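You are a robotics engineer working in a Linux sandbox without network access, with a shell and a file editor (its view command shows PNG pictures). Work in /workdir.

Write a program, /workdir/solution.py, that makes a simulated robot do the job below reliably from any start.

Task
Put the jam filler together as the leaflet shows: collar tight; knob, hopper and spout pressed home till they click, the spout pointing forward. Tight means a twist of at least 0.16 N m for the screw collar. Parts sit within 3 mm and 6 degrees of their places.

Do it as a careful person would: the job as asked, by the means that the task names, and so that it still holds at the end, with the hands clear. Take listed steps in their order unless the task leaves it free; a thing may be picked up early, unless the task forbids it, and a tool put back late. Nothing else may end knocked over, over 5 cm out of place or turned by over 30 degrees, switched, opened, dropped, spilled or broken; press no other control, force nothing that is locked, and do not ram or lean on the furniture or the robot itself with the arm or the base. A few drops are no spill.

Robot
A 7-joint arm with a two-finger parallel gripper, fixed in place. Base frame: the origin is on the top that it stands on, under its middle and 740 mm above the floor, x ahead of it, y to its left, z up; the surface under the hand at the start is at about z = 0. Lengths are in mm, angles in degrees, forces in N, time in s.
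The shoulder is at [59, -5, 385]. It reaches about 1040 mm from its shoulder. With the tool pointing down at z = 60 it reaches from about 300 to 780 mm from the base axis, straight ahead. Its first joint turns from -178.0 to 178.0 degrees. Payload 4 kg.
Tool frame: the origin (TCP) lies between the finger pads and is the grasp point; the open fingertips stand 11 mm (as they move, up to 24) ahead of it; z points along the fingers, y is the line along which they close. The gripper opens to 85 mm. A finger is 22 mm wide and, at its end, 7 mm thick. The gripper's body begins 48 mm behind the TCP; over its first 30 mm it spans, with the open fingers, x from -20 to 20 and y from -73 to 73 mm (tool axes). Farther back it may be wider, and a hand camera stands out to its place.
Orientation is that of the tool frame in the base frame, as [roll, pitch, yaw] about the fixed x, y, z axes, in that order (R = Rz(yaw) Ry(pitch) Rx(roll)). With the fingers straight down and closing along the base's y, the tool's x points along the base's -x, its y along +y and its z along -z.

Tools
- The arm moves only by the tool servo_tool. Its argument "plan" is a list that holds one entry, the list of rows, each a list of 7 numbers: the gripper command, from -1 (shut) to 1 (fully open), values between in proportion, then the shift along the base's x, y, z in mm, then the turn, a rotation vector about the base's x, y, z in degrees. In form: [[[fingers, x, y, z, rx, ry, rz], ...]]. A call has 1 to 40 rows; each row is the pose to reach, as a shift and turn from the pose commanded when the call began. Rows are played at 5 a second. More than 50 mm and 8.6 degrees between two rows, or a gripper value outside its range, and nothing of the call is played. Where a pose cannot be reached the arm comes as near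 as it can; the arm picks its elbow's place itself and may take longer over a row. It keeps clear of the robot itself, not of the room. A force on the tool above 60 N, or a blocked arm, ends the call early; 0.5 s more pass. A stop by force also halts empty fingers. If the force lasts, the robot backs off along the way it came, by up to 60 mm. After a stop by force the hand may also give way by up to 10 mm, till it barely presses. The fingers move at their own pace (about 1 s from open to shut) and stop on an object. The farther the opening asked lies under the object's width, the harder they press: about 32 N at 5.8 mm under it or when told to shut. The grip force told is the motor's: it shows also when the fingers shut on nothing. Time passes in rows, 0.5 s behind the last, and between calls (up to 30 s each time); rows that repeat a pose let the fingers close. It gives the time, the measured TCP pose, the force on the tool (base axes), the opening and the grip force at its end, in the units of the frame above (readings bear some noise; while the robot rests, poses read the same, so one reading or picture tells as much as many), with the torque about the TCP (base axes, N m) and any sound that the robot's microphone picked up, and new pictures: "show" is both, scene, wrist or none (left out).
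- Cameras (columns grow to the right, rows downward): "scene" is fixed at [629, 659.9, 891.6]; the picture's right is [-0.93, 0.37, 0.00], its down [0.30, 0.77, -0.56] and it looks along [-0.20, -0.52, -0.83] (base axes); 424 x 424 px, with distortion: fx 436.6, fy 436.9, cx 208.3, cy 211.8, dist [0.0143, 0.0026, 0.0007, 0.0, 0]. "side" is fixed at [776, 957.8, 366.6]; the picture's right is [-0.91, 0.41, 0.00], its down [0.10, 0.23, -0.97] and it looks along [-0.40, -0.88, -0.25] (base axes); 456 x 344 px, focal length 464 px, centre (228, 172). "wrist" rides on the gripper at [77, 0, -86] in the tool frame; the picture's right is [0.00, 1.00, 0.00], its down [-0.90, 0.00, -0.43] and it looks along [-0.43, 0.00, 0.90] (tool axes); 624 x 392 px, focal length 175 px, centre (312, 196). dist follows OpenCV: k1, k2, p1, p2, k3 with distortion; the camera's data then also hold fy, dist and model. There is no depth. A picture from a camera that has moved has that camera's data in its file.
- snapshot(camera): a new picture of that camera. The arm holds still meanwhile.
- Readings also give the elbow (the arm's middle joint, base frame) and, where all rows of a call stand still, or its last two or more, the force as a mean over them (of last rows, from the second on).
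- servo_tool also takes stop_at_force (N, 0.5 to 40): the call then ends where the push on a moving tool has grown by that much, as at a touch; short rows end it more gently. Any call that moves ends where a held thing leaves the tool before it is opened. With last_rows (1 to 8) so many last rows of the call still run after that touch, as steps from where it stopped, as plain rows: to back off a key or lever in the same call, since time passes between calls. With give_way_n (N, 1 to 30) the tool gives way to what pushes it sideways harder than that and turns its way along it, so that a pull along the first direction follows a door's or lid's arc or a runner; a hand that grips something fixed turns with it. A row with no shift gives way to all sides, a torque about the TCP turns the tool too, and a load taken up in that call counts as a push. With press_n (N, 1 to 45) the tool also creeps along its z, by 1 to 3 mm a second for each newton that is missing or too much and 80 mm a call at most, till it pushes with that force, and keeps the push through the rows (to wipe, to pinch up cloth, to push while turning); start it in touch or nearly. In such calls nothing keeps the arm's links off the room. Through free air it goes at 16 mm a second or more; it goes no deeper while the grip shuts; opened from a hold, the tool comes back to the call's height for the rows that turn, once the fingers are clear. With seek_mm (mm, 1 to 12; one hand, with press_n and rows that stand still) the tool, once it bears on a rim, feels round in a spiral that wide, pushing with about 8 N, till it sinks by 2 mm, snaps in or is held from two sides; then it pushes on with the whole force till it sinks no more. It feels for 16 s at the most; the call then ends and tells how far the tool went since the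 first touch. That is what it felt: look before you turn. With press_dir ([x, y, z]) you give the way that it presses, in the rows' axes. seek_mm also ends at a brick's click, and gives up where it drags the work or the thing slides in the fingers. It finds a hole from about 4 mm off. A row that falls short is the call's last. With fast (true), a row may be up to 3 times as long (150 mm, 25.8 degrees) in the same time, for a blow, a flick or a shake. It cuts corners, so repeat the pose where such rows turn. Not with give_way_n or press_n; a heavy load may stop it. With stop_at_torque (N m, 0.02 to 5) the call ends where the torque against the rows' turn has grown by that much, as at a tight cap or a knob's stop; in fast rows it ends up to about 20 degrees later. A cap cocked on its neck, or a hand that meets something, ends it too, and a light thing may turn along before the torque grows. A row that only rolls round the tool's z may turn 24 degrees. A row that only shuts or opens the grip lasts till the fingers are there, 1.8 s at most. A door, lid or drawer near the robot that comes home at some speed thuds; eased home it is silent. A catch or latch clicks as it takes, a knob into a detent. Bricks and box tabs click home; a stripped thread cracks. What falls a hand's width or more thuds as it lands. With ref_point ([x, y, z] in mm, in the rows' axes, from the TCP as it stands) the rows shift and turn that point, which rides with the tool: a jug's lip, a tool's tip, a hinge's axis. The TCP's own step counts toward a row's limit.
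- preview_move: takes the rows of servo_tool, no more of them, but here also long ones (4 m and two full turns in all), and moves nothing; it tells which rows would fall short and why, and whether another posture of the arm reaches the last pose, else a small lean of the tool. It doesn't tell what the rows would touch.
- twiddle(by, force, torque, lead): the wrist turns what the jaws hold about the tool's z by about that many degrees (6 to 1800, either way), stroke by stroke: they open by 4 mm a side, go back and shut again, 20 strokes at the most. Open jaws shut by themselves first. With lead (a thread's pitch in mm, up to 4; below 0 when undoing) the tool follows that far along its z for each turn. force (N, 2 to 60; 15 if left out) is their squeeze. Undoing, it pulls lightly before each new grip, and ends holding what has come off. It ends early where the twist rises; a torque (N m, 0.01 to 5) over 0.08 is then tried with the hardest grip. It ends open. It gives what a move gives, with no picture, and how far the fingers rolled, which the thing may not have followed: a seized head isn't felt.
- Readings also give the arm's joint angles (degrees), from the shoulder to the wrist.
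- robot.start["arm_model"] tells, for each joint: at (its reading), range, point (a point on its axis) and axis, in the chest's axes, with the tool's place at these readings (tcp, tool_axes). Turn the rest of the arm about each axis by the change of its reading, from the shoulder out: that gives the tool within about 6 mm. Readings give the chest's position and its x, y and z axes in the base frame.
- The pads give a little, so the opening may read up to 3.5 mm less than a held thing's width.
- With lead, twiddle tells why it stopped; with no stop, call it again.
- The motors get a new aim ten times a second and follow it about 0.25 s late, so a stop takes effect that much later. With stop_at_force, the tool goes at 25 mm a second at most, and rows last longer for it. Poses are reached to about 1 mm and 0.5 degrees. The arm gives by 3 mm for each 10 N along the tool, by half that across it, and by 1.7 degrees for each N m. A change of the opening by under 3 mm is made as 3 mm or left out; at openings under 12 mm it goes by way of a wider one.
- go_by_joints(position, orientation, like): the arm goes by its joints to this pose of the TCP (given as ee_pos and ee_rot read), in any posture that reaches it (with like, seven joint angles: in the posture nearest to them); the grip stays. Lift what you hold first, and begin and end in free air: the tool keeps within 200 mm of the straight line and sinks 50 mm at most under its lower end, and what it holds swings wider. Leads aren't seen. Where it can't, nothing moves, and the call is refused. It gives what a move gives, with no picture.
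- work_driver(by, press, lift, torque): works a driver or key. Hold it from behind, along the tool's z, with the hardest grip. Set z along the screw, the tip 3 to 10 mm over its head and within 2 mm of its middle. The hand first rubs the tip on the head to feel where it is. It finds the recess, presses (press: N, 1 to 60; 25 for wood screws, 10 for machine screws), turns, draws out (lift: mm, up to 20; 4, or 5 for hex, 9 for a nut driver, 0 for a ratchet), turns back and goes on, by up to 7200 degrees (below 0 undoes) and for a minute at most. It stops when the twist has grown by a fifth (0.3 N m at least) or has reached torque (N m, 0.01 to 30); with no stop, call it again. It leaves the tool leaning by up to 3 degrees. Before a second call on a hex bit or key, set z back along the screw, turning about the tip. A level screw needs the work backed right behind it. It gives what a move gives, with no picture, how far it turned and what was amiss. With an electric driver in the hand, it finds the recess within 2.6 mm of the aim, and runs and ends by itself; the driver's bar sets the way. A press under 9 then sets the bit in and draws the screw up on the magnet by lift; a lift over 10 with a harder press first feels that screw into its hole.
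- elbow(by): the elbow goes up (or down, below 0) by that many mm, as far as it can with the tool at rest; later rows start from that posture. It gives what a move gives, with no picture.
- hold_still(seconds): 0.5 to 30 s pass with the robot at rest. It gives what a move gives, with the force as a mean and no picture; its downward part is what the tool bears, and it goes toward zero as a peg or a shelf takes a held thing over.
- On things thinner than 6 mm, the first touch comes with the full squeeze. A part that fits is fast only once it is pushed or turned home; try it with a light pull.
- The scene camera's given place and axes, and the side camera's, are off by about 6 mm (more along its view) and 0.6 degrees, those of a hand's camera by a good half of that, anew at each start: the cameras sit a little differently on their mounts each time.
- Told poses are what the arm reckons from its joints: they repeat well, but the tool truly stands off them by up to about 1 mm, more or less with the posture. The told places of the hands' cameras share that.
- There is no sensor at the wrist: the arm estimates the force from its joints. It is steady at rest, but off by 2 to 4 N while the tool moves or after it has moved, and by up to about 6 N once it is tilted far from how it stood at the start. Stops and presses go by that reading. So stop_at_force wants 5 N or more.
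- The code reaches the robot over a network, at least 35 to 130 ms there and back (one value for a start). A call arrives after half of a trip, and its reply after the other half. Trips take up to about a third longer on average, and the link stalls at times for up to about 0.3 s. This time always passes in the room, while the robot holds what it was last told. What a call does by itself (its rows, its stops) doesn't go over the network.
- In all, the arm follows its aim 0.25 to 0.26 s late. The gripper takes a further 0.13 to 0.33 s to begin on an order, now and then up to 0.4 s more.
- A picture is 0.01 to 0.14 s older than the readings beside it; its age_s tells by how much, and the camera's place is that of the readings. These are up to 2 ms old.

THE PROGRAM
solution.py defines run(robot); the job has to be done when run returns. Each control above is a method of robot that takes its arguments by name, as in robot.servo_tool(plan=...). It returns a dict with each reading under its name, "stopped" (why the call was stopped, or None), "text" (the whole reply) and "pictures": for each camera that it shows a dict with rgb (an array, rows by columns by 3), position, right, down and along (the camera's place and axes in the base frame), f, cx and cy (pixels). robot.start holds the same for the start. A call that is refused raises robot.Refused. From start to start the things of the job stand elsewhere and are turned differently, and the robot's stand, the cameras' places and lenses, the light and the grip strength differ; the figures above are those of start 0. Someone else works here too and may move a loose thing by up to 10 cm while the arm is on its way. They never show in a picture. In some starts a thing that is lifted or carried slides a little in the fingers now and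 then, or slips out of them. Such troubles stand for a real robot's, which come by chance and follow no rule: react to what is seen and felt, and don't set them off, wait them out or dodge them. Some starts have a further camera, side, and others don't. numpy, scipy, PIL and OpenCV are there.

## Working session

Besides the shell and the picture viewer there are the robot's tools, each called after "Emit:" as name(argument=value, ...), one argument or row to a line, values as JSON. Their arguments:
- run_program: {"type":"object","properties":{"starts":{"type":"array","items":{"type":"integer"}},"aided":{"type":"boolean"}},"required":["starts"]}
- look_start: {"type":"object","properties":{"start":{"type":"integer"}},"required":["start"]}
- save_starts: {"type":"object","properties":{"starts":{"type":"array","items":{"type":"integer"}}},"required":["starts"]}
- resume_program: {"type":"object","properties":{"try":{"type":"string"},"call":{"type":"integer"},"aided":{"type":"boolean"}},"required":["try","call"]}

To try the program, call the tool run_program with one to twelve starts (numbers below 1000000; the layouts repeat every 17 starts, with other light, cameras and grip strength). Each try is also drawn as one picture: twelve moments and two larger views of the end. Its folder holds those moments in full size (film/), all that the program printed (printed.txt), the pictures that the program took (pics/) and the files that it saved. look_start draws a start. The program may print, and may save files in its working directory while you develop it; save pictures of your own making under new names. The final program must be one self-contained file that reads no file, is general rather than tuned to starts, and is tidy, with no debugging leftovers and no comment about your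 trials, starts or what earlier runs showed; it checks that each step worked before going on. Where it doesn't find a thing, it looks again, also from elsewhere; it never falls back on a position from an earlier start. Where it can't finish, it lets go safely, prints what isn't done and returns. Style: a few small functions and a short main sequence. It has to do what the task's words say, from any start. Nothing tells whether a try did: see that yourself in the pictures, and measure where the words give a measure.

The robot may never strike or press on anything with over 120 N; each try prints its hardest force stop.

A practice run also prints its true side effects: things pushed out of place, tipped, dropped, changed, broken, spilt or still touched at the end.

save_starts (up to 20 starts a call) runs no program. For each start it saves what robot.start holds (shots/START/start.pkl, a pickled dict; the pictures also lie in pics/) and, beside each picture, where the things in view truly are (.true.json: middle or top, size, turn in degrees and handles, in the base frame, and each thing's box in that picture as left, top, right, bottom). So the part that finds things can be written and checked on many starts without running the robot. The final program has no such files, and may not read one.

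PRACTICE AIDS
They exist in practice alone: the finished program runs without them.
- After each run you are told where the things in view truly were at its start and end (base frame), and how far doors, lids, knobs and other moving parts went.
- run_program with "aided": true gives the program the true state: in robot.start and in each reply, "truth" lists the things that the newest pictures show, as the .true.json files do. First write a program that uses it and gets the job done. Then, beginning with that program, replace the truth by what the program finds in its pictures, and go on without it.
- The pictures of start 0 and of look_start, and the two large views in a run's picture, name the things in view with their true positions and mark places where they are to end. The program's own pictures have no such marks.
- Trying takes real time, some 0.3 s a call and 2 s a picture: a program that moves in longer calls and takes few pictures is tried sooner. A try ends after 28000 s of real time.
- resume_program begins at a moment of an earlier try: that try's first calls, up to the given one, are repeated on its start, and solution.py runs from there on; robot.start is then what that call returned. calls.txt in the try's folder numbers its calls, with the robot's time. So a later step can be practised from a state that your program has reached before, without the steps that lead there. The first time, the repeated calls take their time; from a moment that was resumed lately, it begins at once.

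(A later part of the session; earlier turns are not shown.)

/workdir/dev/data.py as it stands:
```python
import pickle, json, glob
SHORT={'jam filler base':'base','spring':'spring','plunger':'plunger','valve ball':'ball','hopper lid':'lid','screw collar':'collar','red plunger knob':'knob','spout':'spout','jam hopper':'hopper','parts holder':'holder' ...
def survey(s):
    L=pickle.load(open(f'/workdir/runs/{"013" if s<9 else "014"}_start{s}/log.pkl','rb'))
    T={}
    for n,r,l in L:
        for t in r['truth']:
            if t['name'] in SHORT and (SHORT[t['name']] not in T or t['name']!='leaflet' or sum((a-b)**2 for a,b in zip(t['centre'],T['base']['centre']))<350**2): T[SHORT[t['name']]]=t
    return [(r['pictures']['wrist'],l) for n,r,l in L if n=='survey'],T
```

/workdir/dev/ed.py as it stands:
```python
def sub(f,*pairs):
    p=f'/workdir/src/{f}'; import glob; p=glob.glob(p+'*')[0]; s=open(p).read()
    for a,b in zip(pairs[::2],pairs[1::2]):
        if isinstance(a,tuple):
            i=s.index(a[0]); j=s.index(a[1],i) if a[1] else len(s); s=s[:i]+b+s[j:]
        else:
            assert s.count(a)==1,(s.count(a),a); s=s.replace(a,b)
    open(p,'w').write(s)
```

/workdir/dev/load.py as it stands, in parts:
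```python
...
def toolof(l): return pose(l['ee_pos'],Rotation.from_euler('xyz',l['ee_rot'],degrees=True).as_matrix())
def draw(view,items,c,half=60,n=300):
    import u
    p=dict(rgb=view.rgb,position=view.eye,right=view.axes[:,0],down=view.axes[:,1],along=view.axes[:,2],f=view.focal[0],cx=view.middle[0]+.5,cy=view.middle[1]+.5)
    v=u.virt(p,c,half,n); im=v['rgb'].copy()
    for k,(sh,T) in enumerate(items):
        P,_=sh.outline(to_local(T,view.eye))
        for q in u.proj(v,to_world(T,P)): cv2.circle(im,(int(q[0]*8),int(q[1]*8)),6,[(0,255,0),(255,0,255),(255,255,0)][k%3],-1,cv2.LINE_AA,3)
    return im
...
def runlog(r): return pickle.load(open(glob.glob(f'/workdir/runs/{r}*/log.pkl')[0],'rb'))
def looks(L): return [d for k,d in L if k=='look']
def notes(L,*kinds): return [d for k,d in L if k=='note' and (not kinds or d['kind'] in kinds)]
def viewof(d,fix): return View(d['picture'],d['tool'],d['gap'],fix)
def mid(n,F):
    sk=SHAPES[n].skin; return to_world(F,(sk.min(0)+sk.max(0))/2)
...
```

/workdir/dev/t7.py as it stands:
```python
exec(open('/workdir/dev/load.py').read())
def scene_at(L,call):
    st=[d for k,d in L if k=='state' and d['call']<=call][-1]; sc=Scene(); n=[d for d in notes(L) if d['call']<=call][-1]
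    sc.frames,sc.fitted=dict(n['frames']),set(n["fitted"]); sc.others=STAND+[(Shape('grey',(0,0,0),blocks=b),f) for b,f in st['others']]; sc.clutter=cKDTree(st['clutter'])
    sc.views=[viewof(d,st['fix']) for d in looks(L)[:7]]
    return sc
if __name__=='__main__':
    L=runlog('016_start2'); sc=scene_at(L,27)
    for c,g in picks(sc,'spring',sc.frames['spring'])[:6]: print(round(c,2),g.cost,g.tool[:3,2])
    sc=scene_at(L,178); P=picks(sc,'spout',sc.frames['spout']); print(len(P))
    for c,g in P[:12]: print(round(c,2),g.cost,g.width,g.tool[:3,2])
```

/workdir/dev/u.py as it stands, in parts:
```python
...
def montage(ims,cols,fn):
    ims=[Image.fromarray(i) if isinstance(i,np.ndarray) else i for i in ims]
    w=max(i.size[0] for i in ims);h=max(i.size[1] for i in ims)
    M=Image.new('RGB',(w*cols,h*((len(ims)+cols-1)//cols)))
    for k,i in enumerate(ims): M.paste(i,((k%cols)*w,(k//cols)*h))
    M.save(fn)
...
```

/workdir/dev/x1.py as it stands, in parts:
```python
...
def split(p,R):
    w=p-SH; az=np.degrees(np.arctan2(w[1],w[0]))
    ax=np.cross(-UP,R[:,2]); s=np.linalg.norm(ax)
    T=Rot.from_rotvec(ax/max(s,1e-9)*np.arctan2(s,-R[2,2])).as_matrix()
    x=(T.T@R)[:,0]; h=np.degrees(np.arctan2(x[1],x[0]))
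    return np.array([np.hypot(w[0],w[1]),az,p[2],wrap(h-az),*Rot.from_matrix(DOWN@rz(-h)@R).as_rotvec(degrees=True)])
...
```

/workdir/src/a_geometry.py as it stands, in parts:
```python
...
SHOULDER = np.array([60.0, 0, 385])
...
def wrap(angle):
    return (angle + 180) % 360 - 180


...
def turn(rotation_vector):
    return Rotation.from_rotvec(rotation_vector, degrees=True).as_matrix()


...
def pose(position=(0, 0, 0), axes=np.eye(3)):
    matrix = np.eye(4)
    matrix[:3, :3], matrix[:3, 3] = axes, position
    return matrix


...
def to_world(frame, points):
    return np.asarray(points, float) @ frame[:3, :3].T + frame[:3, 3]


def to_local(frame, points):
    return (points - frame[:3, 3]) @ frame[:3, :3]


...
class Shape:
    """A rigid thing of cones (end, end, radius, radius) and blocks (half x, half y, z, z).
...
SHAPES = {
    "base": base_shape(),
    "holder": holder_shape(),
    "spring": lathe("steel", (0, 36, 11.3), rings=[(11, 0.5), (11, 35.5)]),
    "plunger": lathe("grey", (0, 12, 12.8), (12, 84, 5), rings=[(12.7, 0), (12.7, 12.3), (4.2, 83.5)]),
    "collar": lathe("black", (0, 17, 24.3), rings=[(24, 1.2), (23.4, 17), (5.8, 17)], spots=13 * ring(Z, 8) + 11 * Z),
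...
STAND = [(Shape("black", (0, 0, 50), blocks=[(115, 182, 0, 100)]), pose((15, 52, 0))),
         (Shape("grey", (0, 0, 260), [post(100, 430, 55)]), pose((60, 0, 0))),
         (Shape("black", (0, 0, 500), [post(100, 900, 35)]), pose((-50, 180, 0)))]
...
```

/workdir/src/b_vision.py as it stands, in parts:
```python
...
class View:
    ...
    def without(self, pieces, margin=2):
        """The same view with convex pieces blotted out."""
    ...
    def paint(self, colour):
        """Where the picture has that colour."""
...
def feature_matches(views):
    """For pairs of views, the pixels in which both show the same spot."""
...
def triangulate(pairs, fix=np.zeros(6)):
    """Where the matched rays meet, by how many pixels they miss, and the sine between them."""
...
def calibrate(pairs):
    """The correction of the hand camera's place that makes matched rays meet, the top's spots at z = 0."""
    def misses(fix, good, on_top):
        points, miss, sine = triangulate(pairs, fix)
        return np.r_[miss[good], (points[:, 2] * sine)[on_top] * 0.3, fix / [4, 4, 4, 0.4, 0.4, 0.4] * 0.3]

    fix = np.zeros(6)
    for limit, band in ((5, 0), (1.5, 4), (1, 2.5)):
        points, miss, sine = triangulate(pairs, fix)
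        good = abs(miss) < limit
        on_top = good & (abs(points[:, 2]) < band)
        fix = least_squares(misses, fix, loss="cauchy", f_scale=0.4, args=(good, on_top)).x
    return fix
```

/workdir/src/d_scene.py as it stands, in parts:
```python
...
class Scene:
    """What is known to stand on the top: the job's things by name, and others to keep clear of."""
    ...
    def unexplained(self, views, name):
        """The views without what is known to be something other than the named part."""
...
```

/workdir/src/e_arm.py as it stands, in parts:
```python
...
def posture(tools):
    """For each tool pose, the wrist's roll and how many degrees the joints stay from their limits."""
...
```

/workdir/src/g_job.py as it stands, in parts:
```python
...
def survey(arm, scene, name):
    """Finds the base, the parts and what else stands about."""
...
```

```bash
cd /workdir; sed -n '/install knob/,$p' runs/021_start5/trace.txt | grep -v 'refit base' | cut -c1-140 | head -90
```

```text
--- 126 install knob
130 599s close knob 0.44 err [-0.6  1.   0. ] tilt 0/0 
130 600s plan knob 3.26  tilt 0 width 38 rank 0.0
133 606s hover knob 0.52 err [-0.6  1.   0. ] tilt 0/0 d [-0.  0.  0.] 
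141      * ['heard: thud'] stopped in row 12: the held thing left the tool; the commanded pose is now the measured one [538.3, 28.0, 258.6] 
knob: the arm didn't get there (stopped in row 12: the held thing left the tool; the commanded pose is now the measured one)
148 628s close knob 0.00 err [-126. -148.    0.] tilt 0/0 
148 630s wider knob 0.47 err [-1.   1.  -0.7] tilt 2/0 
152 639s close knob 0.46 err [-0.5  0.8  0. ] tilt 0/0 
152 639s plan knob 3.13  tilt 0 width 38 rank 0.0
155 644s hover knob 0.49 err [-0.8  0.5  0. ] tilt 0/0 d [-0.4 -0.3  0. ] 
162      * [] stopped in row 5: the held thing left the tool; the commanded pose is now the measured one [519.7, -18.6, 66.9] 25.9
169 665s seated knob 0.16 err [ 46.5 145.1 152.8] tilt 0/0 d [ 1.   1.2 -0.5] paint 0.00
knob: the knob doesn't sit in its place
175 673s close knob 0.07 err [ 26.8 164.4  48.6] tilt 90/0 
175 675s wider knob 0.49 err [-0.8  0.8  0.1] tilt 1/0 
179 685s close knob 0.46 err [-0.9  0.2  0. ] tilt 0/0 
179 686s plan knob 3.15  tilt 0 width 38 rank 0.0
182 691s hover knob 0.46 err [-0.8  0.3  0. ] tilt 0/0 d [0.1 0.1 0. ] 
191 704s held knob 0.35 err [-0.3 -0.2  0.4] tilt 0/0 d [ 0.5  0.2 -0.1] 37.2
191 704s refit plunger 0.36 err [0.1 0.6 1.7] tilt 0/0 
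193 707s held knob 0.39 err [ 0.5  0.2 -0.3] tilt 0/0 d [ 0.1  0.2 -0.1] 37.2
193 707s refit plunger 0.18 err [-0.1  1.2  1.7] tilt 0/0 
198 713s lower knob 11.05  True [ 0.7 -0.3] [0.4, 1.7, -1.0]
203 719s lower knob 11.55  True [0.2 0.2] [0.1, 0.0, 0.0]
206 723s lower knob 11.05  True [0.6 0.1] [-1.2, 2.3, -0.4]
211 728s lower knob 0.85  False [ 0.  -0.1] [-2.6, 0.6, 3.4]
217 737s seated knob 0.44 err [-0.9  0.3 -0.2] tilt 0/0 d [0.8 0.3 0.4] paint 0.95
226      * ['heard: snap'] None [568.3, 125.1, 204.9] 0.0
226 752s push knob 24.00  True [-5.7, 0.9, 23.7]
231 763s seated knob 0.45 err [-0.2  0.1 -0.7] tilt 0/0 d [ 0.5  0.1 -1. ] paint 0.95
--- 231 install spout
237 785s close spout 0.20 err [-1.   1.8 -0.6] tilt 90/90 yaw 1.3 
243 811s close spout 0.21 err [ 31.6 -34.    4.4] tilt 114/90 yaw -99.7 
249 838s close spout 0.20 err [-1.3  1.9 -0.3] tilt 90/90 yaw 1.5 
255 864s close spout 0.17 err [-0.7  1.9  0.2] tilt 90/90 yaw 1.7 
255 875s aside spout 22.92  width 22 rank 0.5
258 892s hover spout 0.33 err [-1.   2.1  0.2] tilt 90/90 yaw 1.9 d [-0.3  0.2  0. ] 
275 937s close spout 0.23 err [-0.6  1.3 -0.5] tilt 104/105 yaw 10.4 
275 937s plan spout 19.84  tilt 53 width 23 rank 1.5
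278 947s hover spout 0.37 err [-1.4  0.9 -0.5] tilt 104/105 yaw 11.8 d [-0.9 -0.4  0. ] 
288 974s held spout 0.19 err [1.6 0.4 0.1] tilt 0/10 yaw -6.3 d [-1.4  6.4 -1.5] 20.4
290 980s held spout 0.19 err [ 1.7  0.  -0.5] tilt 0/9 yaw -6.7 d [-0.1 -0.2  0. ] 20.4
295 988s lower spout 19.30  False [-2.  -1.6] [2.4, 0.4, -3.6]
300 995s lower spout 16.10  False [-1.6 -1.5] [1.5, -0.5, -1.7]
305 1002s lower spout 16.30  False [-2.8 -3.1] [2.6, -0.5, -2.2]
310 1009s lower spout 15.90  False [-2.2 -1.9] [0.8, 3.1, -3.3]
315 1014s lower spout 17.50  False [-3.6 -1.5] [1.5, 1.0, -1.1]
spout: the arm didn't get there (None)
331 1066s close spout 0.21 err [-0.8  0.2  0.5] tilt 90/90 yaw -0.5 
331 1067s plan spout 18.51  tilt 53 width 22 rank 1.5
334 1079s hover spout 0.33 err [-1.1  0.3  0.5] tilt 90/90 yaw -0.1 d [-0.4  0.1  0. ] 
344 1103s held spout 0.30 err [ 1.3  1.7 -2.1] tilt 0/1 yaw 0.6 d [-0.9 -3.2 -3.6] 20.4
346 1107s held spout 0.26 err [ 0.6  1.8 -1.8] tilt 0/1 yaw 1.2 d [-0.3 -1.6  0.3] 20.4
351 1116s lower spout -1.78  False [0.1 0.3] [1.8, 2.5, -1.9]
357 1132s seated spout 0.28 err [-0.4  0.1 -2.9] tilt 3/4 yaw 1.4 d [ 0.4 -1.1 -2.3] paint 0.66
357 1132s turn spout 30.35  8 of 8
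375 1165s seated spout 0.29 err [ 0.1  0.6 -1.5] tilt 2/4 yaw 1.3 d [ 0.3 -1.4 -1. ] paint 0.55
384 1186s push spout 24.00  False [-7.6, -2.0, 23.1]
385 1190s push spout 32.00  False [-11.7, -3.3, 33.2]
390 1203s seated spout 0.33 err [-0.4  1.3 -0.5] tilt 2/4 yaw 0.9 d [-0.  -0.7 -0.1] paint 0.68
spout: the spout didn't click
401 1225s push spout 24.00  False [-6.1, -0.6, 23.6]
402 1229s push spout 32.00  False [-10.1, -1.7, 33.5]
403      * ['heard: snap'] None [602.8, 152.9, 134.8] 0.0
407 1242s seated spout 0.34 err [-0.6  0.6 -1.4] tilt 1/0 yaw 0.3 d [-0.2  0.3 -0.8] paint 0.69
--- 407 install ball
411 1253s close ball 0.47 err [-0.8  0.7  0. ] tilt 0/0 
411 1253s plan ball 4.95  tilt 0 width 18 rank 0.5
414 1259s hover ball 0.50 err [-0.5  1.2  0. ] tilt 0/0 d [0.3 0.5 0. ] 
423 1274s held ball 0.50 err [-0.9 -1.  -2.5] tilt 0/3 d [ 0.   0.4 -0.1] 18.0
425 1277s held ball 0.50 err [ 0.  -0.6 -1.6] tilt 0/3 d [-0.2  0.2 -0.1] 18.0
430 1282s lower ball -1.65  False [-0.3  0.5] [-0.8, 1.9, 0.6]
434 1288s seated ball 0.51 err [-2.2  0.1  0.7] tilt 0/177 d [-0.8  1.4  0.1] paint 0.07
ball: the ball doesn't sit in its place
440 1296s close ball 0.00 err [-29.3 -14.8  18. ] tilt 0/177 
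440 1297s wider ball 0.03 err [-1.3  0.2 12.9] tilt 27/177 
454 1318s survey ball 0.00 err [-313.9 -404.9  -26. ] tilt 0/177 
468 1341s survey ball 0.00 err [-332.8 -392.2  -26. ] tilt 0/177 
482 1368s survey ball 0.00 err [-343.6 -450.8  -26. ] tilt 0/177 
496 1395s survey ball 0.00 err [-291.8 -433.5  -26. ] tilt 0/177 
ball: the ball wasn't found
512 1423s survey ball 0.00 err [-318.1 -400.9  -26. ] tilt 0/177 
526 1448s survey ball 0.00 err [-315.4 -405.4  -26. ] tilt 0/177 
540 1474s survey ball 0.00 err [-311.2 -434.9  -26. ] tilt 0/177 
554 1498s survey ball 0.00 err [-325.6 -471.4  -26. ] tilt 0/177 
568 1523s survey ball 0.00 err [-298.  -406.9  -26. ] tilt 0/177 
ball: the ball wasn't found
Not done: install ball, install hopper, install lid
```

```bash
cd /workdir; python - <<'E'
import pickle,glob
for n in range(17):
    s=pickle.load(open(f'shots/{n}/start.pkl','rb')); w=s['pictures']['wrist']
    print(n,w['rgb'].shape,{k:v for k,v in w.items() if k in('f','fy','cx','cy','dist','model')},list(s['pictures']))
E
```

```text
0 (392, 624, 3) {'f': 174.6, 'cx': 312.0, 'cy': 196.0} ['scene', 'wrist', 'side']
1 (392, 624, 3) {'f': 174.6, 'cx': 312.0, 'cy': 196.0} ['scene', 'wrist', 'side']
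2 (392, 624, 3) {'f': 174.6, 'cx': 312.0, 'cy': 196.0} ['scene', 'wrist', 'side']
3 (392, 624, 3) {'f': 174.6, 'cx': 312.0, 'cy': 196.0} ['scene', 'wrist', 'side']
4 (392, 624, 3) {'f': 174.6, 'cx': 312.0, 'cy': 196.0} ['scene', 'wrist', 'side']
5 (392, 624, 3) {'f': 174.6, 'cx': 312.0, 'cy': 196.0} ['scene', 'wrist', 'side']
6 (392, 624, 3) {'f': 174.6, 'cx': 312.0, 'cy': 196.0} ['scene', 'wrist', 'side']
7 (392, 624, 3) {'f': 174.6, 'cx': 312.0, 'cy': 196.0} ['scene', 'wrist', 'side']
8 (392, 624, 3) {'f': 174.6, 'cx': 312.0, 'cy': 196.0} ['scene', 'wrist', 'side']
9 (392, 624, 3) {'f': 174.6, 'cx': 312.0, 'cy': 196.0} ['scene', 'wrist', 'side']
10 (392, 624, 3) {'f': 174.6, 'cx': 312.0, 'cy': 196.0} ['scene', 'wrist', 'side']
11 (392, 624, 3) {'f': 174.6, 'cx': 312.0, 'cy': 196.0} ['scene', 'wrist', 'side']
12 (392, 624, 3) {'f': 174.6, 'cx': 312.0, 'cy': 196.0} ['scene', 'wrist', 'side']
13 (392, 624, 3) {'f': 174.6, 'cx': 312.0, 'cy': 196.0} ['scene', 'wrist', 'side']
14 (392, 624, 3) {'f': 174.6, 'cx': 312.0, 'cy': 196.0} ['scene', 'wrist', 'side']
15 (392, 624, 3) {'f': 174.6, 'cx': 312.0, 'cy': 196.0} ['scene', 'wrist', 'side']
16 (392, 624, 3) {'f': 174.6, 'cx': 312.0, 'cy': 196.0} ['scene', 'wrist', 'side']
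```

```bash
cd /workdir; cat > dev/t15.py <<'E'
exec(open('/workdir/dev/load.py').read())
import sys
for r in sys.argv[1:]:
    L=runlog(r); ls=looks(L); fix=[d for k,d in L if k=='state'][0]['fix']; print(r,len(ls),'run fix',fix)
    for sel,nm in ((ls[:7],'7'),(ls[:11],'11'),(ls[:11]+ls[11::2][:14],'25')):
        vs=[viewof(d,np.zeros(6)) for d in sel]; t=time.time(); pairs=feature_matches(vs); f=calibrate(pairs)
        p,m,s=triangulate(pairs,f); g=abs(m)<1; top=g&(abs(p[:,2])<2.5)&(s>.2)
        print('  ',nm,f,'n',len(m),g.sum(),'top',top.sum(),'med miss %.2f'%np.median(abs(m[g])),'z sd %.2f'%p[top,2].std(),'%.0fs'%(time.time()-t))
E
(python dev/t15.py 021_start0 021_start5 021_start7 >/tmp/a.txt & python dev/t15.py 021_start9 021_start12 020_start0 > /tmp/b.txt; wait); cat /tmp/a.txt /tmp/b.txt
```

```text
021_start0 42 run fix [3.99 0.07 7.92 0.1  0.08 0.06]
   7 [3.83 0.25 6.79 0.07 0.1  0.05] n 1914 1052 top 81 med miss 0.16 z sd 1.42 2s
   11 [3.95 0.08 8.08 0.11 0.09 0.06] n 3487 1296 top 75 med miss 0.17 z sd 1.24 4s
   25 [3.95 2.81 1.96 0.1  0.1  0.05] n 19084 7498 top 1909 med miss 0.17 z sd 1.20 18s
021_start5 163 run fix [-3.48  1.6  -1.83  0.18  0.05  0.16]
   7 [-2.93  1.66 -1.97  0.19 -0.02  0.14] n 2199 1612 top 978 med miss 0.12 z sd 1.08 2s
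   11 [-3.48  1.6  -1.84  0.18  0.05  0.16] n 3705 2253 top 1336 med miss 0.13 z sd 1.05 3s
   25 [-3.32  1.67 -1.5   0.19  0.02  0.16] n 16941 9564 top 4827 med miss 0.13 z sd 1.04 12s
021_start7 68 run fix [-3.49  3.21 -5.89  0.1   0.15  0.31]
   7 [-3.79  0.62 -1.54  0.04  0.2   0.16] n 1429 886 top 69 med miss 0.15 z sd 1.39 1s
   11 [-3.45  3.14 -5.66  0.1   0.14  0.32] n 2456 1137 top 300 med miss 0.17 z sd 1.33 3s
   25 [-3.25  3.5  -6.34  0.11  0.11  0.33] n 13895 7086 top 1265 med miss 0.15 z sd 1.25 15s
021_start9 66 run fix [ -0.76  -0.85 -11.91  -0.19  -0.07   0.17]
   7 [-0.88 -2.84 -6.75 -0.15 -0.07  0.19] n 2592 1907 top 782 med miss 0.10 z sd 1.12 2s
   11 [ -0.76   1.81 -17.53  -0.19  -0.07   0.16] n 4274 2519 top 6 med miss 0.12 z sd 0.96 4s
   25 [-0.98 -2.85 -7.29 -0.19 -0.03  0.14] n 21006 11336 top 4759 med miss 0.14 z sd 1.05 15s
021_start12 69 run fix [-4.65 -1.22 -2.78 -0.16 -0.29 -0.41]
   7 [-4.44 -1.92 -1.31 -0.24 -0.31 -0.43] n 2720 2126 top 719 med miss 0.12 z sd 1.15 2s
   11 [-4.66 -1.18 -2.77 -0.16 -0.29 -0.42] n 4131 2740 top 1102 med miss 0.12 z sd 1.09 4s
   25 [-4.6  -5.67  5.7  -0.22 -0.31 -0.3 ] n 19429 11403 top 168 med miss 0.14 z sd 1.48 13s
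020_start0 60 run fix [3.97 2.8  2.6  0.11 0.08 0.06]
   7 [3.76 2.59 2.03 0.08 0.11 0.06] n 2058 1117 top 345 med miss 0.17 z sd 1.26 2s
   11 [3.93 2.78 2.82 0.13 0.09 0.07] n 3414 1359 top 451 med miss 0.18 z sd 1.25 4s
   25 [4.14 2.85 1.93 0.11 0.07 0.07] n 19664 7295 top 1765 med miss 0.17 z sd 1.22 18s
```

```bash
cd /workdir; cat dev/data.py; cat > dev/t16.py <<'E'
exec(open('/workdir/dev/load.py').read())
import sys,os
out={}
for r in sorted(glob.glob('runs/02[01]_start*')):
    r=os.path.basename(r); L=runlog(r); ls=looks(L)
    vs=[viewof(d,np.zeros(6)) for d in ls[:7]]; pairs=feature_matches(vs)
    along=np.array([0,-.43,.9])
    def misses(fix,good): return np.r_[triangulate(pairs,fix)[1][good],fix/[4,4,4,.4,.4,.4]*.3,10*fix[:3]@along]
    fix=np.zeros(6)
    for lim in (5,1.5): fix=least_squares(misses,fix,loss='cauchy',f_scale=.4,args=(abs(triangulate(pairs,fix)[1])<lim,)).x
    p,m,s=triangulate(pairs,fix); g=(abs(m)<1)&(s>.2)
    print(r,np.histogram(p[g,2],np.arange(-16,21,2))[0])
E
python dev/t16.py
```

```text
import pickle, json, glob
SHORT={'jam filler base':'base','spring':'spring','plunger':'plunger','valve ball':'ball','hopper lid':'lid','screw collar':'collar','red plunger knob':'knob','spout':'spout','jam hopper':'hopper','parts holder':'holder','leaflet':'leaflet','gingerbread chimney':'chimney'}
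def survey(s):
    L=pickle.load(open(f'/workdir/runs/{"013" if s<9 else "014"}_start{s}/log.pkl','rb'))
    T={}
    for n,r,l in L:
        for t in r['truth']:
            if t['name'] in SHORT and (SHORT[t['name']] not in T or t['name']!='leaflet' or sum((a-b)**2 for a,b in zip(t['centre'],T['base']['centre']))<350**2): T[SHORT[t['name']]]=t
    return [(r['pictures']['wrist'],l) for n,r,l in L if n=='survey'],T
020_start0 [  0   2   2   5   9  24  57 117 171  93  47  29  13  15   4   8  14  13]
020_start1 [  5   6   3   8  23  54 130 185  85  43  37  13   8  10   5  22  20   8]
020_start3 [ 10  24  52 128 218 104  35  19   8  12   5   8  13   5   9   8   8  10]
020_start4 [  3   3  11  46 151 268 111  50  17  13   6   7   6  14  12  10   2   6]
021_start0 [  2   1   1   8   9  20  49 121 157  82  35  33   8  10   6   6  10   8]
021_start12 [  1   2   2   8  15  38 100 359 298 100  44  21  13  14  17  15  13  13]
021_start13 [  1   2   3   9  10  38 144 348 187  51  24  12  11   9   8  11   5   6]
021_start5 [  2   0   7  12  25 113 571 327  69  26  17  16   5   7  14   6   5   3]
021_start7 [11 12 36 67 78 74 36 22 13 12  2  7  8  4  2  5  5 17]
021_start9 [  4   5  24  64 228 462 148  43  25  15   5   5   7  17  13   9   3  12]
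```

```bash
cd /workdir; cat > /tmp/e1.py <<'E'
exec(open('/workdir/dev/ed.py').read())
sub('b_',('    fix = np.zeros(6)\n    for limit, band',None),'''    fix, levels = np.zeros(6), np.arange(-15, 15.1, 0.5)
    for limit, band in ((5, 8), (1.5, 4), (1, 2.5)):
        points, miss, sine = triangulate(pairs, fix)
        on_top = (abs(miss) < limit) & (sine > 0.15) & (abs(points[:, 2] - levels[:, None]) < band)
        fix = least_squares(misses, fix, loss="cauchy", f_scale=0.4, args=(abs(miss) < limit, on_top[on_top.sum(1).argmax()])).x
    return fix
''')
E
python /tmp/e1.py; sed -i 's/((ls\[:7\],.7.),(ls\[:11\],.11.),.*):/((ls[:7],"7"),(ls[:11],"11"),(ls[:11]+ls[11::2][:14],"25")):/' dev/t15.py
(python dev/t15.py 021_start0 021_start5 021_start7 >/tmp/a.txt & python dev/t15.py 021_start9 021_start12 020_start3 > /tmp/b.txt; wait); cat /tmp/a.txt /tmp/b.txt
cat > /tmp/v.py <<'E'
exec(open('/workdir/dev/load.py').read())
L=runlog('021_start7'); ls=looks(L); fix=np.array([-3.25,3.5,-6.34,.11,.11,.33]); ims=[]
for n in notes(L,'close','wider','survey'):
    if n['name']=='spout' and len(ims)<9:
        vs=[viewof(d,fix) for d in ls if d['call']<=n['call']][-3:] if n['kind']!='survey' else [viewof(d,fix) for d in ls[:7]]
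        c=mid('spout',n['frame']); vs=sorted(vs,key=lambda v:np.linalg.norm(v.eye-c))[:2]
        ims+=[draw(v,[(SHAPES['spout'],n['frame'])],c,70,250) for v in vs]
c=np.array([347,-433,7.]); vs=sorted([viewof(d,fix) for d in ls[:7]],key=lambda v:np.linalg.norm(v.eye-c))[:5]
ims+=[draw(v,[],c,70,250) for v in vs]
montage(ims,5)
E
python /tmp/v.py; sed -n 1,40p dev/u.py | grep -A8 'def montage'
```

```text
021_start0 42 run fix [3.99 0.07 7.92 0.1  0.08 0.06]
   7 [3.8  2.47 1.93 0.04 0.11 0.05] n 1914 1054 top 329 med miss 0.16 z sd 1.28 2s
   11 [3.95 2.88 2.13 0.1  0.09 0.07] n 3487 1296 top 449 med miss 0.18 z sd 1.25 4s
   25 [3.95 2.77 2.05 0.1  0.09 0.05] n 19084 7497 top 1926 med miss 0.17 z sd 1.21 17s
021_start5 163 run fix [-3.48  1.6  -1.83  0.18  0.05  0.16]
   7 [-2.94  1.65 -2.    0.19 -0.02  0.14] n 2199 1612 top 978 med miss 0.12 z sd 1.08 2s
   11 [-3.48  1.61 -1.83  0.18  0.05  0.15] n 3705 2253 top 1337 med miss 0.13 z sd 1.05 3s
   25 [-3.32  1.66 -1.49  0.19  0.02  0.16] n 16941 9564 top 4826 med miss 0.13 z sd 1.04 12s
021_start7 68 run fix [-3.49  3.21 -5.89  0.1   0.15  0.31]
   7 [-3.67  3.01 -6.67  0.06  0.18  0.21] n 1429 886 top 194 med miss 0.15 z sd 1.37 2s
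   11 [-3.51  3.36 -6.24  0.08  0.15  0.3 ] n 2456 1137 top 301 med miss 0.17 z sd 1.33 4s
   25 [-3.25  3.52 -6.39  0.11  0.11  0.33] n 13895 7086 top 1262 med miss 0.15 z sd 1.24 14s
021_start9 66 run fix [ -0.76  -0.85 -11.91  -0.19  -0.07   0.17]
   7 [-0.84 -2.8  -7.43 -0.18 -0.07  0.21] n 2592 1907 top 793 med miss 0.10 z sd 1.12 2s
   11 [-0.79 -3.14 -7.35 -0.21 -0.07  0.16] n 4274 2520 top 1038 med miss 0.12 z sd 1.09 4s
   25 [-0.99 -2.86 -7.28 -0.18 -0.03  0.14] n 21006 11336 top 4757 med miss 0.14 z sd 1.05 16s
021_start12 69 run fix [-4.65 -1.22 -2.78 -0.16 -0.29 -0.41]
   7 [-4.5  -1.9  -1.06 -0.23 -0.31 -0.43] n 2720 2126 top 728 med miss 0.12 z sd 1.17 1s
   11 [-4.65 -1.2  -2.77 -0.16 -0.29 -0.42] n 4131 2740 top 1100 med miss 0.12 z sd 1.08 4s
   25 [-4.6  -1.57 -2.98 -0.22 -0.31 -0.29] n 19429 11401 top 4245 med miss 0.14 z sd 1.08 13s
020_start3 91 run fix [-0.67  0.84 -7.89 -0.31  0.36  0.01]
   7 [-0.26  0.24 -8.02 -0.38  0.31  0.03] n 2308 1278 top 412 med miss 0.14 z sd 1.24 2s
   11 [-0.69  0.84 -8.   -0.31  0.36 -0.  ] n 4017 1597 top 541 med miss 0.15 z sd 1.25 4s
   25 [-0.64  0.66 -7.66 -0.31  0.36 -0.02] n 18715 7356 top 2035 med miss 0.16 z sd 1.18 17s
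def montage(ims,cols,fn):
    ims=[Image.fromarray(i) if isinstance(i,np.ndarray) else i for i in ims]
    w=max(i.size[0] for i in ims);h=max(i.size[1] for i in ims)
    M=Image.new('RGB',(w*cols,h*((len(ims)+cols-1)//cols)))
    for k,i in enumerate(ims): M.paste(i,((k%cols)*w,(k//cols)*h))
    M.save(fn)
def virt(pic,c,half,n=300):
    """virtual upright camera looking at c; half = mm half-width at c. returns pic dict"""
    c=np.asarray(c,float); a=c-pic['position']; d=np.linalg.norm(a); a/=dTraceback (most recent call last):
  File "/tmp/v.py", line 10, in <module>
    montage(ims,5)
    ~~~~~~~^^^^^^^
TypeError: montage() missing 1 required positional argument: 'fn'
```

```bash
cd /workdir; sed -i "s/montage(ims,5)/montage(ims,5,'v\/a.png')/" /tmp/v.py; python /tmp/v.py
```

```text
(no output)
```

View /workdir/v/a.png

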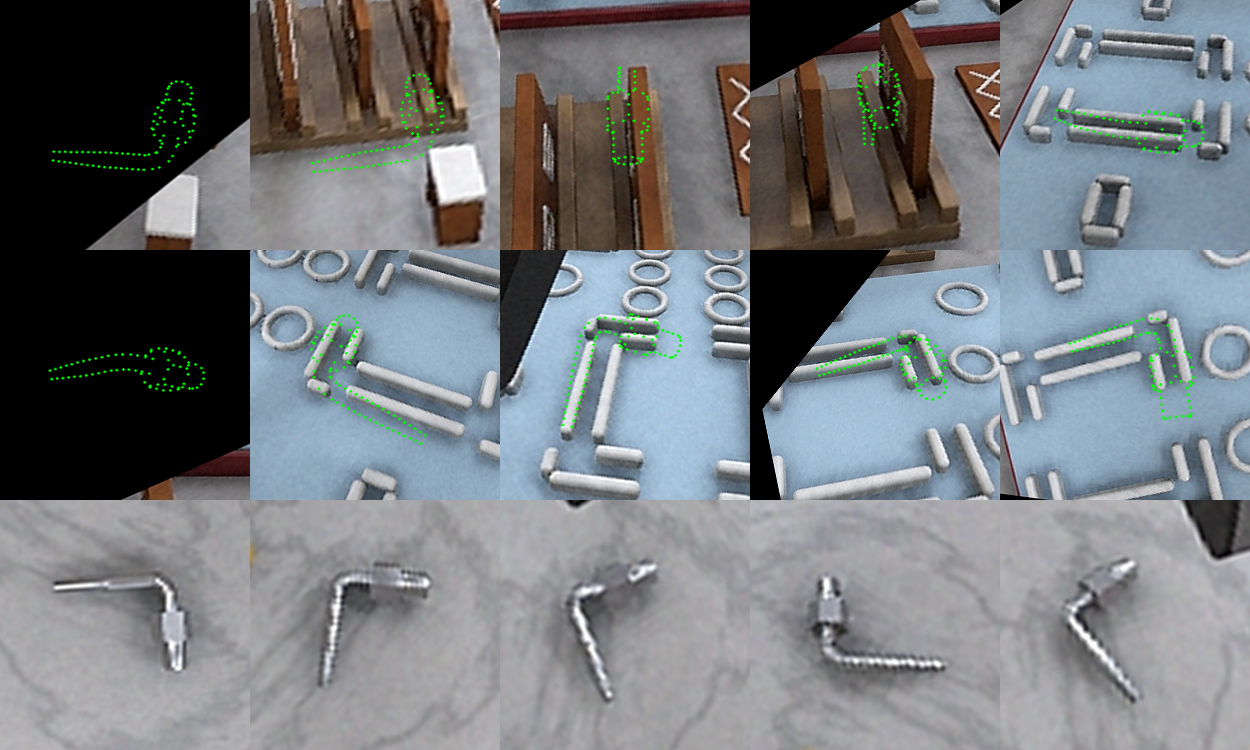

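```bash
cd /workdir; cat dev/t13.py; cat > /tmp/v.py <<'E'
exec(open('/workdir/dev/load.py').read())
import json
rows={}
for s in range(17):
    T={}
    Ls=pickle.load(open(f'/workdir/runs/{"013" if s<9 else "014"}_start{s}/log.pkl','rb'))
    for n,r,l in Ls:
        for t in r['truth']: T[(t['name'],tuple(np.round(t['centre'],-1)))]=t
    _,TT=survey_(s) if 0 else (0,__import__('data').survey(s)[1])
    b=TT['base']; lf=TT['leaflet']; F=pose(b['centre'],turn(lf['yaw']*Z)); 
    mine=[to_local(F,np.array(TT[k]['centre']))[:2] for k in ('spring','plunger','ball','lid','collar','knob','spout','hopper')]
    mine=np.array(mine); oth=np.array([to_local(F,np.array(t['centre']))[:2] for (n,_),t in T.items() if n not in SHORT or n=='gingerbread chimney'])
    print(s,'byaw %4.0f'%wrap(b['yaw']-lf['yaw']),'leaf',to_local(F,np.array(lf['centre']))[:2].round(),'parts',mine.min(0).round(),mine.max(0).round(),'maxr %.0f'%np.linalg.norm(mine-[0,-60],axis=1).max(),'others',oth[np.argsort(np.linalg.norm(oth-[0,-60],axis=1))[:3]].round().tolist())
E
python /tmp/v.py
```

```text
# replay all close / survey searches of logged runs: python dev/t13.py runs names [kinds]
exec(open('/workdir/dev/t7.py').read().split("if __name__")[0])
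kinds=sys.argv[3].split(',') if len(sys.argv)>3 else ['close']
for r in sys.argv[1].split(','):
  for f in sorted(glob.glob(f'/workdir/runs/{r}*/log.pkl')):
    L=pickle.load(open(f,'rb')); D=looks(L); st=[d for k,d in L if k=='state'][0]
    for n in notes(L,*kinds):
        name=n['name']
        if sys.argv[2]!='all' and name not in sys.argv[2].split(','): continue
        sc=Scene(); sc.frames=dict(n['frames']); sc.others=STAND+[(Shape('grey',(0,0,0),blocks=b),F) for b,F in st['others']]
        k=[i for i,d in enumerate(D) if d['call']==n['call']][0]; cnt=7 if n['kind']=='survey' else 3 if name=='spout' else 2
        V=[viewof(d,n['fix']) for d in D[k-cnt+1:k+1]]; t=time.time(); T=n['truth'].get(name)
        if n['kind']=='survey': F,e=search(name,V,sc,np.mean([v.eye for v in V],0),430,n['call']>30)
        else: F,e=search(name,V,sc,heart_of(sc,name),60 if name=='spout' else 20,True)
        if T: print(f.split('/')[-2],n['call'],n['kind'],name,'%.2f (was %.2f)'%(e,n['value']),(mid(name,F)-T['centre']).round(1),'tilt %.0f/%.0f'%(angle_between(F[:3,2],Z),T['tilt']),'%.1fs'%(time.time()-t),flush=True)
0 byaw    3 leaf [ 30. 263.] parts [-220. -215.] [274. 110.] maxr 317 others [[321.0, 18.0]]
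1 byaw   -1 leaf [ 66. 256.] parts [-288. -231.] [189.  94.] maxr 288 others [[289.0, 8.0]]Traceback (most recent call last):
  File "/tmp/v.py", line 13, in <module>
    print(s,'byaw %4.0f'%wrap(b['yaw']-lf['yaw']),'leaf',to_local(F,np.array(lf['centre']))[:2].round(),'parts',mine.min(0).round(),mine.max(0).round(),'maxr %.0f'%np.linalg.norm(mine-[0,-60],axis=1).max(),'others',oth[np.argsort(np.linalg.norm(oth-[0,-60],axis=1))[:3]].round().tolist())
                                                                                                                                                                                                                                                     ~~~^~~~~~~~
ValueError: operands could not be broadcast together with shapes (0,) (2,) 
```

```bash
cd /workdir; cat > /tmp/v.py <<'E'
exec(open('/workdir/dev/load.py').read())
import json
allm=[];allo=[]
for s in range(17):
    T={}
    Ls=pickle.load(open(f'/workdir/runs/{"013" if s<9 else "014"}_start{s}/log.pkl','rb'))
    for n,r,l in Ls:
        for t in r['truth']: T[(t['name'],tuple(np.round(t['centre'],-1)))]=t
    for f in glob.glob(f'shots/{s}/**/*.true.json',recursive=True):
        j=json.load(open(f)); j=j if isinstance(j,list) else j.get('things',[])
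        for t in j: T[(t['name'],tuple(np.round(t['centre'],-1)))]=t
    TT=__import__('data').survey(s)[1]
    b=TT['base']; lf=TT['leaflet']; F=pose(lf['centre'],turn(lf['yaw']*Z)); 
    mine=np.array([to_local(F,np.array(TT[k]['centre']))[:2] for k in ('spring','plunger','ball','lid','collar','knob','spout','hopper')])
    oth=np.array([to_local(F,np.array(t['centre']))[:2] for (n,_),t in T.items() if n not in SHORT or n=='gingerbread chimney']+[[999,999]])
    bl=to_local(F,np.array(b['centre']))[:2]; c=(mine.sum(0)+bl)/9
    print(s,'base',bl.round(),'parts',mine.min(0).round(),mine.max(0).round(),'r from base %.0f, from mean %.0f'%(np.linalg.norm(mine-bl,axis=1).max(),np.linalg.norm(mine-c,axis=1).max()),'other: from base %.0f mean %.0f'%(np.linalg.norm(oth-bl,axis=1).min(),np.linalg.norm(oth-c,axis=1).min()),oth[np.argsort(np.linalg.norm(oth-c,axis=1))[:2]].round().tolist(),'robot',to_local(F,SHOULDER)[:2].round())
E
python /tmp/v.py
```

```text
0 base [ -30. -263.] parts [-251. -478.] [ 243. -153.] r from base 292, from mean 268 other: from base 322 mean 285 [[291.0, -245.0], [999.0, 999.0]] robot [ 378. -530.]
1 base [ -66. -256.] parts [-354. -487.] [ 123. -162.] r from base 293, from mean 261 other: from base 289 mean 323 [[223.0, -248.0], [259.0, -363.0]] robot [ 493. -518.]
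2 base [ -69. -231.] parts [-269. -431.] [ 153. -170.] r from base 280, from mean 251 other: from base 1629 mean 1686 [[999, 999]] robot [ 276. -524.]
3 base [  -7. -234.] parts [-255. -446.] [ 186. -146.] r from base 252, from mean 239 other: from base 302 mean 314 [[293.0, -261.0], [327.0, -377.0]] robot [ 248. -590.]
4 base [   5. -241.] parts [-222. -485.] [ 176. -134.] r from base 285, from mean 212 other: from base 304 mean 348 [[309.0, -246.0], [999.0, 999.0]] robot [ 442. -531.]
5 base [ -28. -271.] parts [-228. -465.] [ 246. -136.] r from base 285, from mean 264 other: from base 293 mean 267 [[264.0, -253.0], [301.0, -368.0]] robot [ 392. -541.]
6 base [  -6. -253.] parts [-290. -489.] [ 215. -132.] r from base 314, from mean 267 other: from base 288 mean 335 [[282.0, -253.0], [399.0, -180.0]] robot [ 305. -541.]
7 base [ -62. -261.] parts [-269. -527.] [ 165. -155.] r from base 272, from mean 269 other: from base 327 mean 315 [[266.0, -253.0], [302.0, -368.0]] robot [ 543. -576.]
8 base [ -19. -219.] parts [-261. -500.] [ 153. -249.] r from base 333, from mean 223 other: from base 272 mean 329 [[252.0, -244.0], [292.0, -358.0]] robot [ 531. -505.]
9 base [ -47. -207.] parts [-257. -438.] [ 167. -137.] r from base 276, from mean 273 other: from base 319 mean 300 [[269.0, -254.0], [305.0, -369.0]] robot [ 479. -584.]
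10 base [ -40. -244.] parts [-269. -479.] [ 136. -139.] r from base 245, from mean 230 other: from base 306 mean 310 [[265.0, -254.0], [301.0, -368.0]] robot [ 542. -491.]
11 base [ -28. -236.] parts [-244. -463.] [ 173. -142.] r from base 294, from mean 287 other: from base 319 mean 290 [[291.0, -247.0], [999.0, 999.0]] robot [ 323. -535.]
12 base [ -45. -240.] parts [-234. -454.] [ 144. -153.] r from base 254, from mean 232 other: from base 304 mean 287 [[258.0, -253.0], [296.0, -367.0]] robot [ 582. -467.]
13 base [ -27. -260.] parts [-277. -441.] [ 184. -138.] r from base 262, from mean 266 other: from base 313 mean 311 [[286.0, -245.0], [401.0, -253.0]] robot [ 456. -515.]
14 base [ -35. -205.] parts [-252. -469.] [ 138. -163.] r from base 288, from mean 243 other: from base 305 mean 330 [[263.0, -268.0], [999.0, 999.0]] robot [ 286. -546.]
15 base [   6. -243.] parts [-210. -515.] [ 184. -129.] r from base 309, from mean 250 other: from base 304 mean 312 [[310.0, -253.0], [999.0, 999.0]] robot [ 570. -533.]
16 base [ -40. -242.] parts [-300. -467.] [ 114. -149.] r from base 298, from mean 248 other: from base 284 mean 334 [[243.0, -261.0], [277.0, -377.0]] robot [ 509. -536.]
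```

```bash
cd /workdir; cat >> dev/load.py <<'E'
def goodfix(r):
    import os
    f=glob.glob(f'/workdir/runs/{r}*/')[0]+'fix.npy'
    if not os.path.exists(f): np.save(f,calibrate(feature_matches([viewof(d,np.zeros(6)) for d in looks(runlog(r))[:11]])))
    return np.load(f)
def logscene(L,n):
    st=[d for k,d in L if k=='state']; sc=Scene(); sc.frames=dict(n['frames']); sc.fitted=set(n['fitted'])
    if st: sc.others=STAND+[(Shape('grey',(0,0,0),blocks=b),F) for b,F in st[0]['others']]; sc.clutter=cKDTree(st[0]['clutter'])
    return sc
E
cat > /tmp/v.py <<'E'
exec(open('/workdir/dev/load.py').read())
import os
def alone(shape,frame,views):
    inside=around=0
    for v in views:
        pieces=[to_world(frame,p) for p in shape.pieces]; paint=v.paint(shape.colour)
        px=v.focal[0]/np.linalg.norm(v.eye-frame[:3,3])
        inside+=(paint*(1-v.without(pieces,int(2*px+1.5)).free)).sum(); around+=(paint*(1-v.without(pieces,int(22*px+1)).free)).sum()
    return inside/(around+1e-6)
for f in sorted(glob.glob('runs/02[01]_start*')):
    r=os.path.basename(f); L=runlog(r); D=looks(L)
    for n in notes(L,'close','wider'):
        name=n['name']
        if name not in('spout','spring'): continue
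        sc=logscene(L,n); k=[i for i,d in enumerate(D) if d['call']==n['call']][0]; cnt=3 if name=='spout' else 2
        V=sc.unexplained([viewof(d,n['fix']) for d in D[k-cnt+1:k+1]],name); T=n['truth'].get(name)
        print(r,n['call'],n['kind'],name,'%.2f alone %.2f'%(n['value'],alone(SHAPES[name],n['frame'],V)),'err %.0f'%np.linalg.norm(mid(name,n['frame'])-T['centre']))
E
python /tmp/v.py
```

```text
020_start0 27 close spring 0.17 alone 0.87 err 2
020_start0 36 close spring 0.03 alone 0.56 err 24
020_start0 36 wider spring 0.19 alone 0.93 err 4
020_start0 40 close spring 0.09 alone 0.87 err 1
020_start1 27 close spring 0.12 alone 0.88 err 1
020_start1 176 close spout 0.21 alone 0.72 err 2
020_start3 27 close spring 0.09 alone 0.90 err 1
020_start3 184 close spout 0.14 alone 0.68 err 14
020_start3 192 close spout 0.14 alone 0.63 err 15
020_start3 200 close spout 0.12 alone 0.64 err 9
020_start3 220 close spout 0.21 alone 0.78 err 2
020_start4 27 close spring 0.01 alone 0.12 err 179
020_start4 27 wider spring 0.19 alone 0.91 err 6
020_start4 31 close spring 0.22 alone 0.84 err 2
020_start4 176 close spout 0.17 alone 0.65 err 2
021_start0 27 close spring 0.08 alone 0.76 err 1
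021_start12 27 close spring 0.28 alone 0.85 err 2
021_start12 178 close spout 0.25 alone 0.79 err 4
021_start12 198 close spout 0.22 alone 0.80 err 1
021_start13 27 close spring 0.16 alone 0.83 err 1
021_start13 177 close spout 0.10 alone 0.65 err 14
021_start13 183 close spout 0.14 alone 0.69 err 3
021_start13 191 close spout 0.14 alone 0.70 err 2
021_start13 199 close spout 0.16 alone 0.70 err 2
021_start5 27 close spring 0.17 alone 0.91 err 1
021_start5 237 close spout 0.20 alone 0.76 err 2
021_start5 243 close spout 0.21 alone 0.63 err 47
021_start5 249 close spout 0.20 alone 0.75 err 2
021_start5 255 close spout 0.17 alone 0.74 err 2
021_start5 275 close spout 0.23 alone 0.72 err 2
021_start5 331 close spout 0.21 alone 0.71 err 1
021_start7 27 close spring 0.10 alone 0.83 err 1
021_start7 177 close spout 0.05 alone 0.41 err 453
021_start7 177 wider spout 0.20 alone 0.57 err 621
021_start7 183 close spout 0.14 alone 0.45 err 662
021_start7 189 close spout 0.16 alone 0.44 err 660
021_start7 200 close spout 0.16 alone 0.49 err 605
021_start7 206 close spout 0.16 alone 0.56 err 666
021_start7 212 close spout 0.16 alone 0.50 err 660
021_start7 223 close spout 0.15 alone 0.43 err 659
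021_start9 27 close spring 0.13 alone 0.88 err 1
021_start9 202 close spout 0.20 alone 0.72 err 5
021_start9 208 close spout 0.22 alone 0.74 err 5
021_start9 309 close spout 0.25 alone 0.73 err 6
021_start9 320 close spout 0.24 alone 0.73 err 6
```

```bash
cd /workdir; cat > /tmp/v.py <<'E'
exec(open('/workdir/dev/load.py').read())
for r,calls in (('021_start5',(285,286,287,289,291,292,294,295)),('021_start12',range(296,308))):
    L=runlog(r)
    for k,d in L:
        if k=='move' and d['call'] in calls:
            p=d['reply']; T=toolof(p); ex=[l for l in p['text'].split('\n') if not l.startswith(('clock','ee_','ft_','finger_gap','grip_f','joint','elbow','chest'))]
            print(r,d['call'],p['ee_pos'],p['ee_rot'],p['joint angles'],np.ravel(posture(T[None])).round(),ex)
E
python /tmp/v.py | cut -c1-330; tail -12 runs/021_start12/trace.txt | cut -c1-150
```

```text
021_start5 285 [429.9, -8.6, 56.9] [175.8, 51.3, 106.2] [31.2, 65.6, -8.2, 119.6, 81.2, 57.8, -11.1] [-9. 22.] []
021_start5 286 [589.8, 157.8, 255.0] [179.6, -44.1, -75.0] [53.8, 55.4, 34.4, 70.2, 15.3, 73.2, -110.6] [-127.   13.] []
021_start5 287 [600.4, 177.3, 155.6] [179.2, -52.0, -90.3] [47.8, 78.1, 35.3, 41.4, 8.3, 94.3, -121.8] [-134.    6.] ['mean force: [0.99, 0.86, -2.82]']
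021_start5 289 [605.0, 177.1, 119.8] [179.7, -52.4, -102.7] [36.4, 93.1, 35.1, 6.4, 3.5, 118.2, -128.2] [-130.  -11.] ['out of reach, approached as far as the arm can: row 3 (row 3: joint 6 at its end (1 is at the shoulder); short by 4.0 mm and 2.0 degrees)']
021_start5 291 [604.3, 176.4, 115.1] [179.8, -52.3, -103.2] [36.1, 93.7, 34.9, 5.7, 3.3, 118.5, -128.7] [-129.  -14.] ['out of reach, approached as far as the arm can: row 1 (row 1: joint 6 at its end (1 is at the shoulder); short by 3.0 mm and 0.0 degrees)']
021_start5 292 [603.7, 175.8, 112.3] [179.8, -52.4, -103.2] [36.0, 94.1, 34.9, 5.2, 3.2, 118.6, -128.9] [-130.  -11.] ['out of reach, approached as far as the arm can: row 1 (row 1: joint 6 at its end (1 is at the shoulder); short by 8.0 mm and 1.0 degrees)']
021_start5 294 [603.6, 175.6, 109.2] [179.8, -52.1, -103.6] [35.7, 94.4, 34.7, 4.9, 3.0, 118.6, -129.3] [-129.  -14.] ['out of reach, approached as far as the arm can: row 1 (row 1: joint 6 at its end (1 is at the shoulder); short by 5.0 mm and 1.0 degrees)']
021_start5 295 [603.6, 175.3, 107.5] [179.8, -52.1, -103.5] [35.7, 94.6, 34.7, 4.7, 3.0, 118.6, -129.3] [-130.  -13.] ['out of reach, approached as far as the arm can: row 1 (row 1: joint 6 at its end (1 is at the shoulder); short by 6.0 mm and 1.0 degrees)']
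021_start12 296 [201.8, 666.6, 111.3] [180.0, 0.0, 134.8] [77.2, 68.3, -2.1, 44.2, 2.1, 67.5, 56.0] [57. 30.] ['mean force: [0.74, 0.19, -0.99]']
021_start12 298 [201.9, 666.8, 111.5] [179.9, -0.1, 134.8] [77.2, 68.3, -2.1, 44.2, 2.1, 67.5, 56.0] [57. 30.] ['mean force: [0.28, 0.42, -0.29]']
021_start12 299 [209.7, 702.1, 172.7] [179.7, 11.2, 157.6] [82.6, 81.8, 3.1, 2.4, 7.9, 98.2, 76.6] [ 77. -14.] ['out of reach, approached as far as the arm can: row 7 (row 7: joint 4 at its end (1 is at the shoulder); short by 6.0 mm and 3.0 degrees)']
021_start12 300 [209.8, 701.9, 172.6] [179.7, 11.2, 158.0] [82.6, 81.5, 3.1, 3.1, 7.9, 97.8, 76.8] [ 77. -11.] ['mean force: [0.4, -0.59, -1.44]']
021_start12 301 [204.2, 701.3, 199.9] [179.3, 11.3, 158.0] [83.2, 79.8, 12.4, 1.7, -1.1, 100.6, 77.1] [ 77. -14.] ['out of reach, approached as far as the arm can: row 3 (row 3: joint 4 at its end (1 is at the shoulder); short by 15.0 mm and 0.0 degrees)']
021_start12 302 [208.0, 698.9, 204.4] [178.9, 8.2, 149.8] [81.6, 78.9, 11.9, 2.3, -3.7, 100.7, 70.1] [ 70. -11.] ['out of reach, approached as far as the arm can: row 3 (row 3: joint 4 at its end (1 is at the shoulder); short by 4.0 mm and 3.0 degrees)']
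021_start12 303 [208.0, 698.9, 204.3] [179.0, 8.2, 149.8] [81.6, 79.0, 11.9, 2.3, -3.7, 100.7, 70.1] [ 70. -14.] ['mean force: [0.03, 0.49, -1.85]']
021_start12 304 [205.1, 698.2, 222.9] [178.6, 7.9, 149.8] [81.9, 77.5, 17.1, 2.1, -9.0, 102.0, 70.2] [ 70. -14.] ['out of reach, approached as far as the arm can: row 2 (row 2: joint 4 at its end (1 is at the shoulder); short by 7.0 mm and 0.0 degrees)']
021_start12 305 [212.6, 701.0, 222.1] [178.4, 3.8, 138.3] [79.8, 77.3, 20.9, 2.3, -16.6, 101.2, 60.2] [ 60. -14.] ['out of reach, approached as far as the arm can: row 4 (row 4: joint 4 at its end (1 is at the shoulder); short by 9.0 mm and 6.0 degrees)']
021_start12 306 [212.5, 701.1, 222.1] [178.4, 3.8, 138.3] [79.8, 77.3, 20.9, 2.3, -16.6, 101.2, 60.2] [ 60. -14.] ['mean force: [1.78, 1.24, -1.5]']
021_start12 307 [211.6, 700.1, 231.8] [178.3, 3.7, 138.3] [79.7, 77.0, 20.9, 1.1, -16.6, 102.4, 60.0] [ 60. -14.] []
284 997s held ball 0.35 err [-0.8  2.3 -0.9] tilt 0/6 d [ 0.1  0.2 -0.1] 18.0
284 997s refit base 0.48 err [-0.7  1.3 -0.3] tilt 0/0 yaw -0.1 
289 1005s lower ball -1.79  False [-0.8  0.2] [1.5, 0.4, -0.3]
293 1013s refit base 0.50 err [-0.8  1.5 -0.3] tilt 0/0 yaw -0.1 
293 1014s seated ball 0.53 err [-2.2  2.3  0.2] tilt 0/7 d [-1.6 -0.2  0. ] paint 0.91
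--- 293 install hopper
297 1025s close hopper 0.40 err [-1.5  1.2  0. ] tilt 0/0 
297 1025s plan hopper 9.09  tilt 45 width 5 rank 0.5
hopper: the arm didn't get there (None)
hopper: the arm didn't get there (None)
hopper: the arm didn't get there (None)
Not done: install hopper, install lid
```

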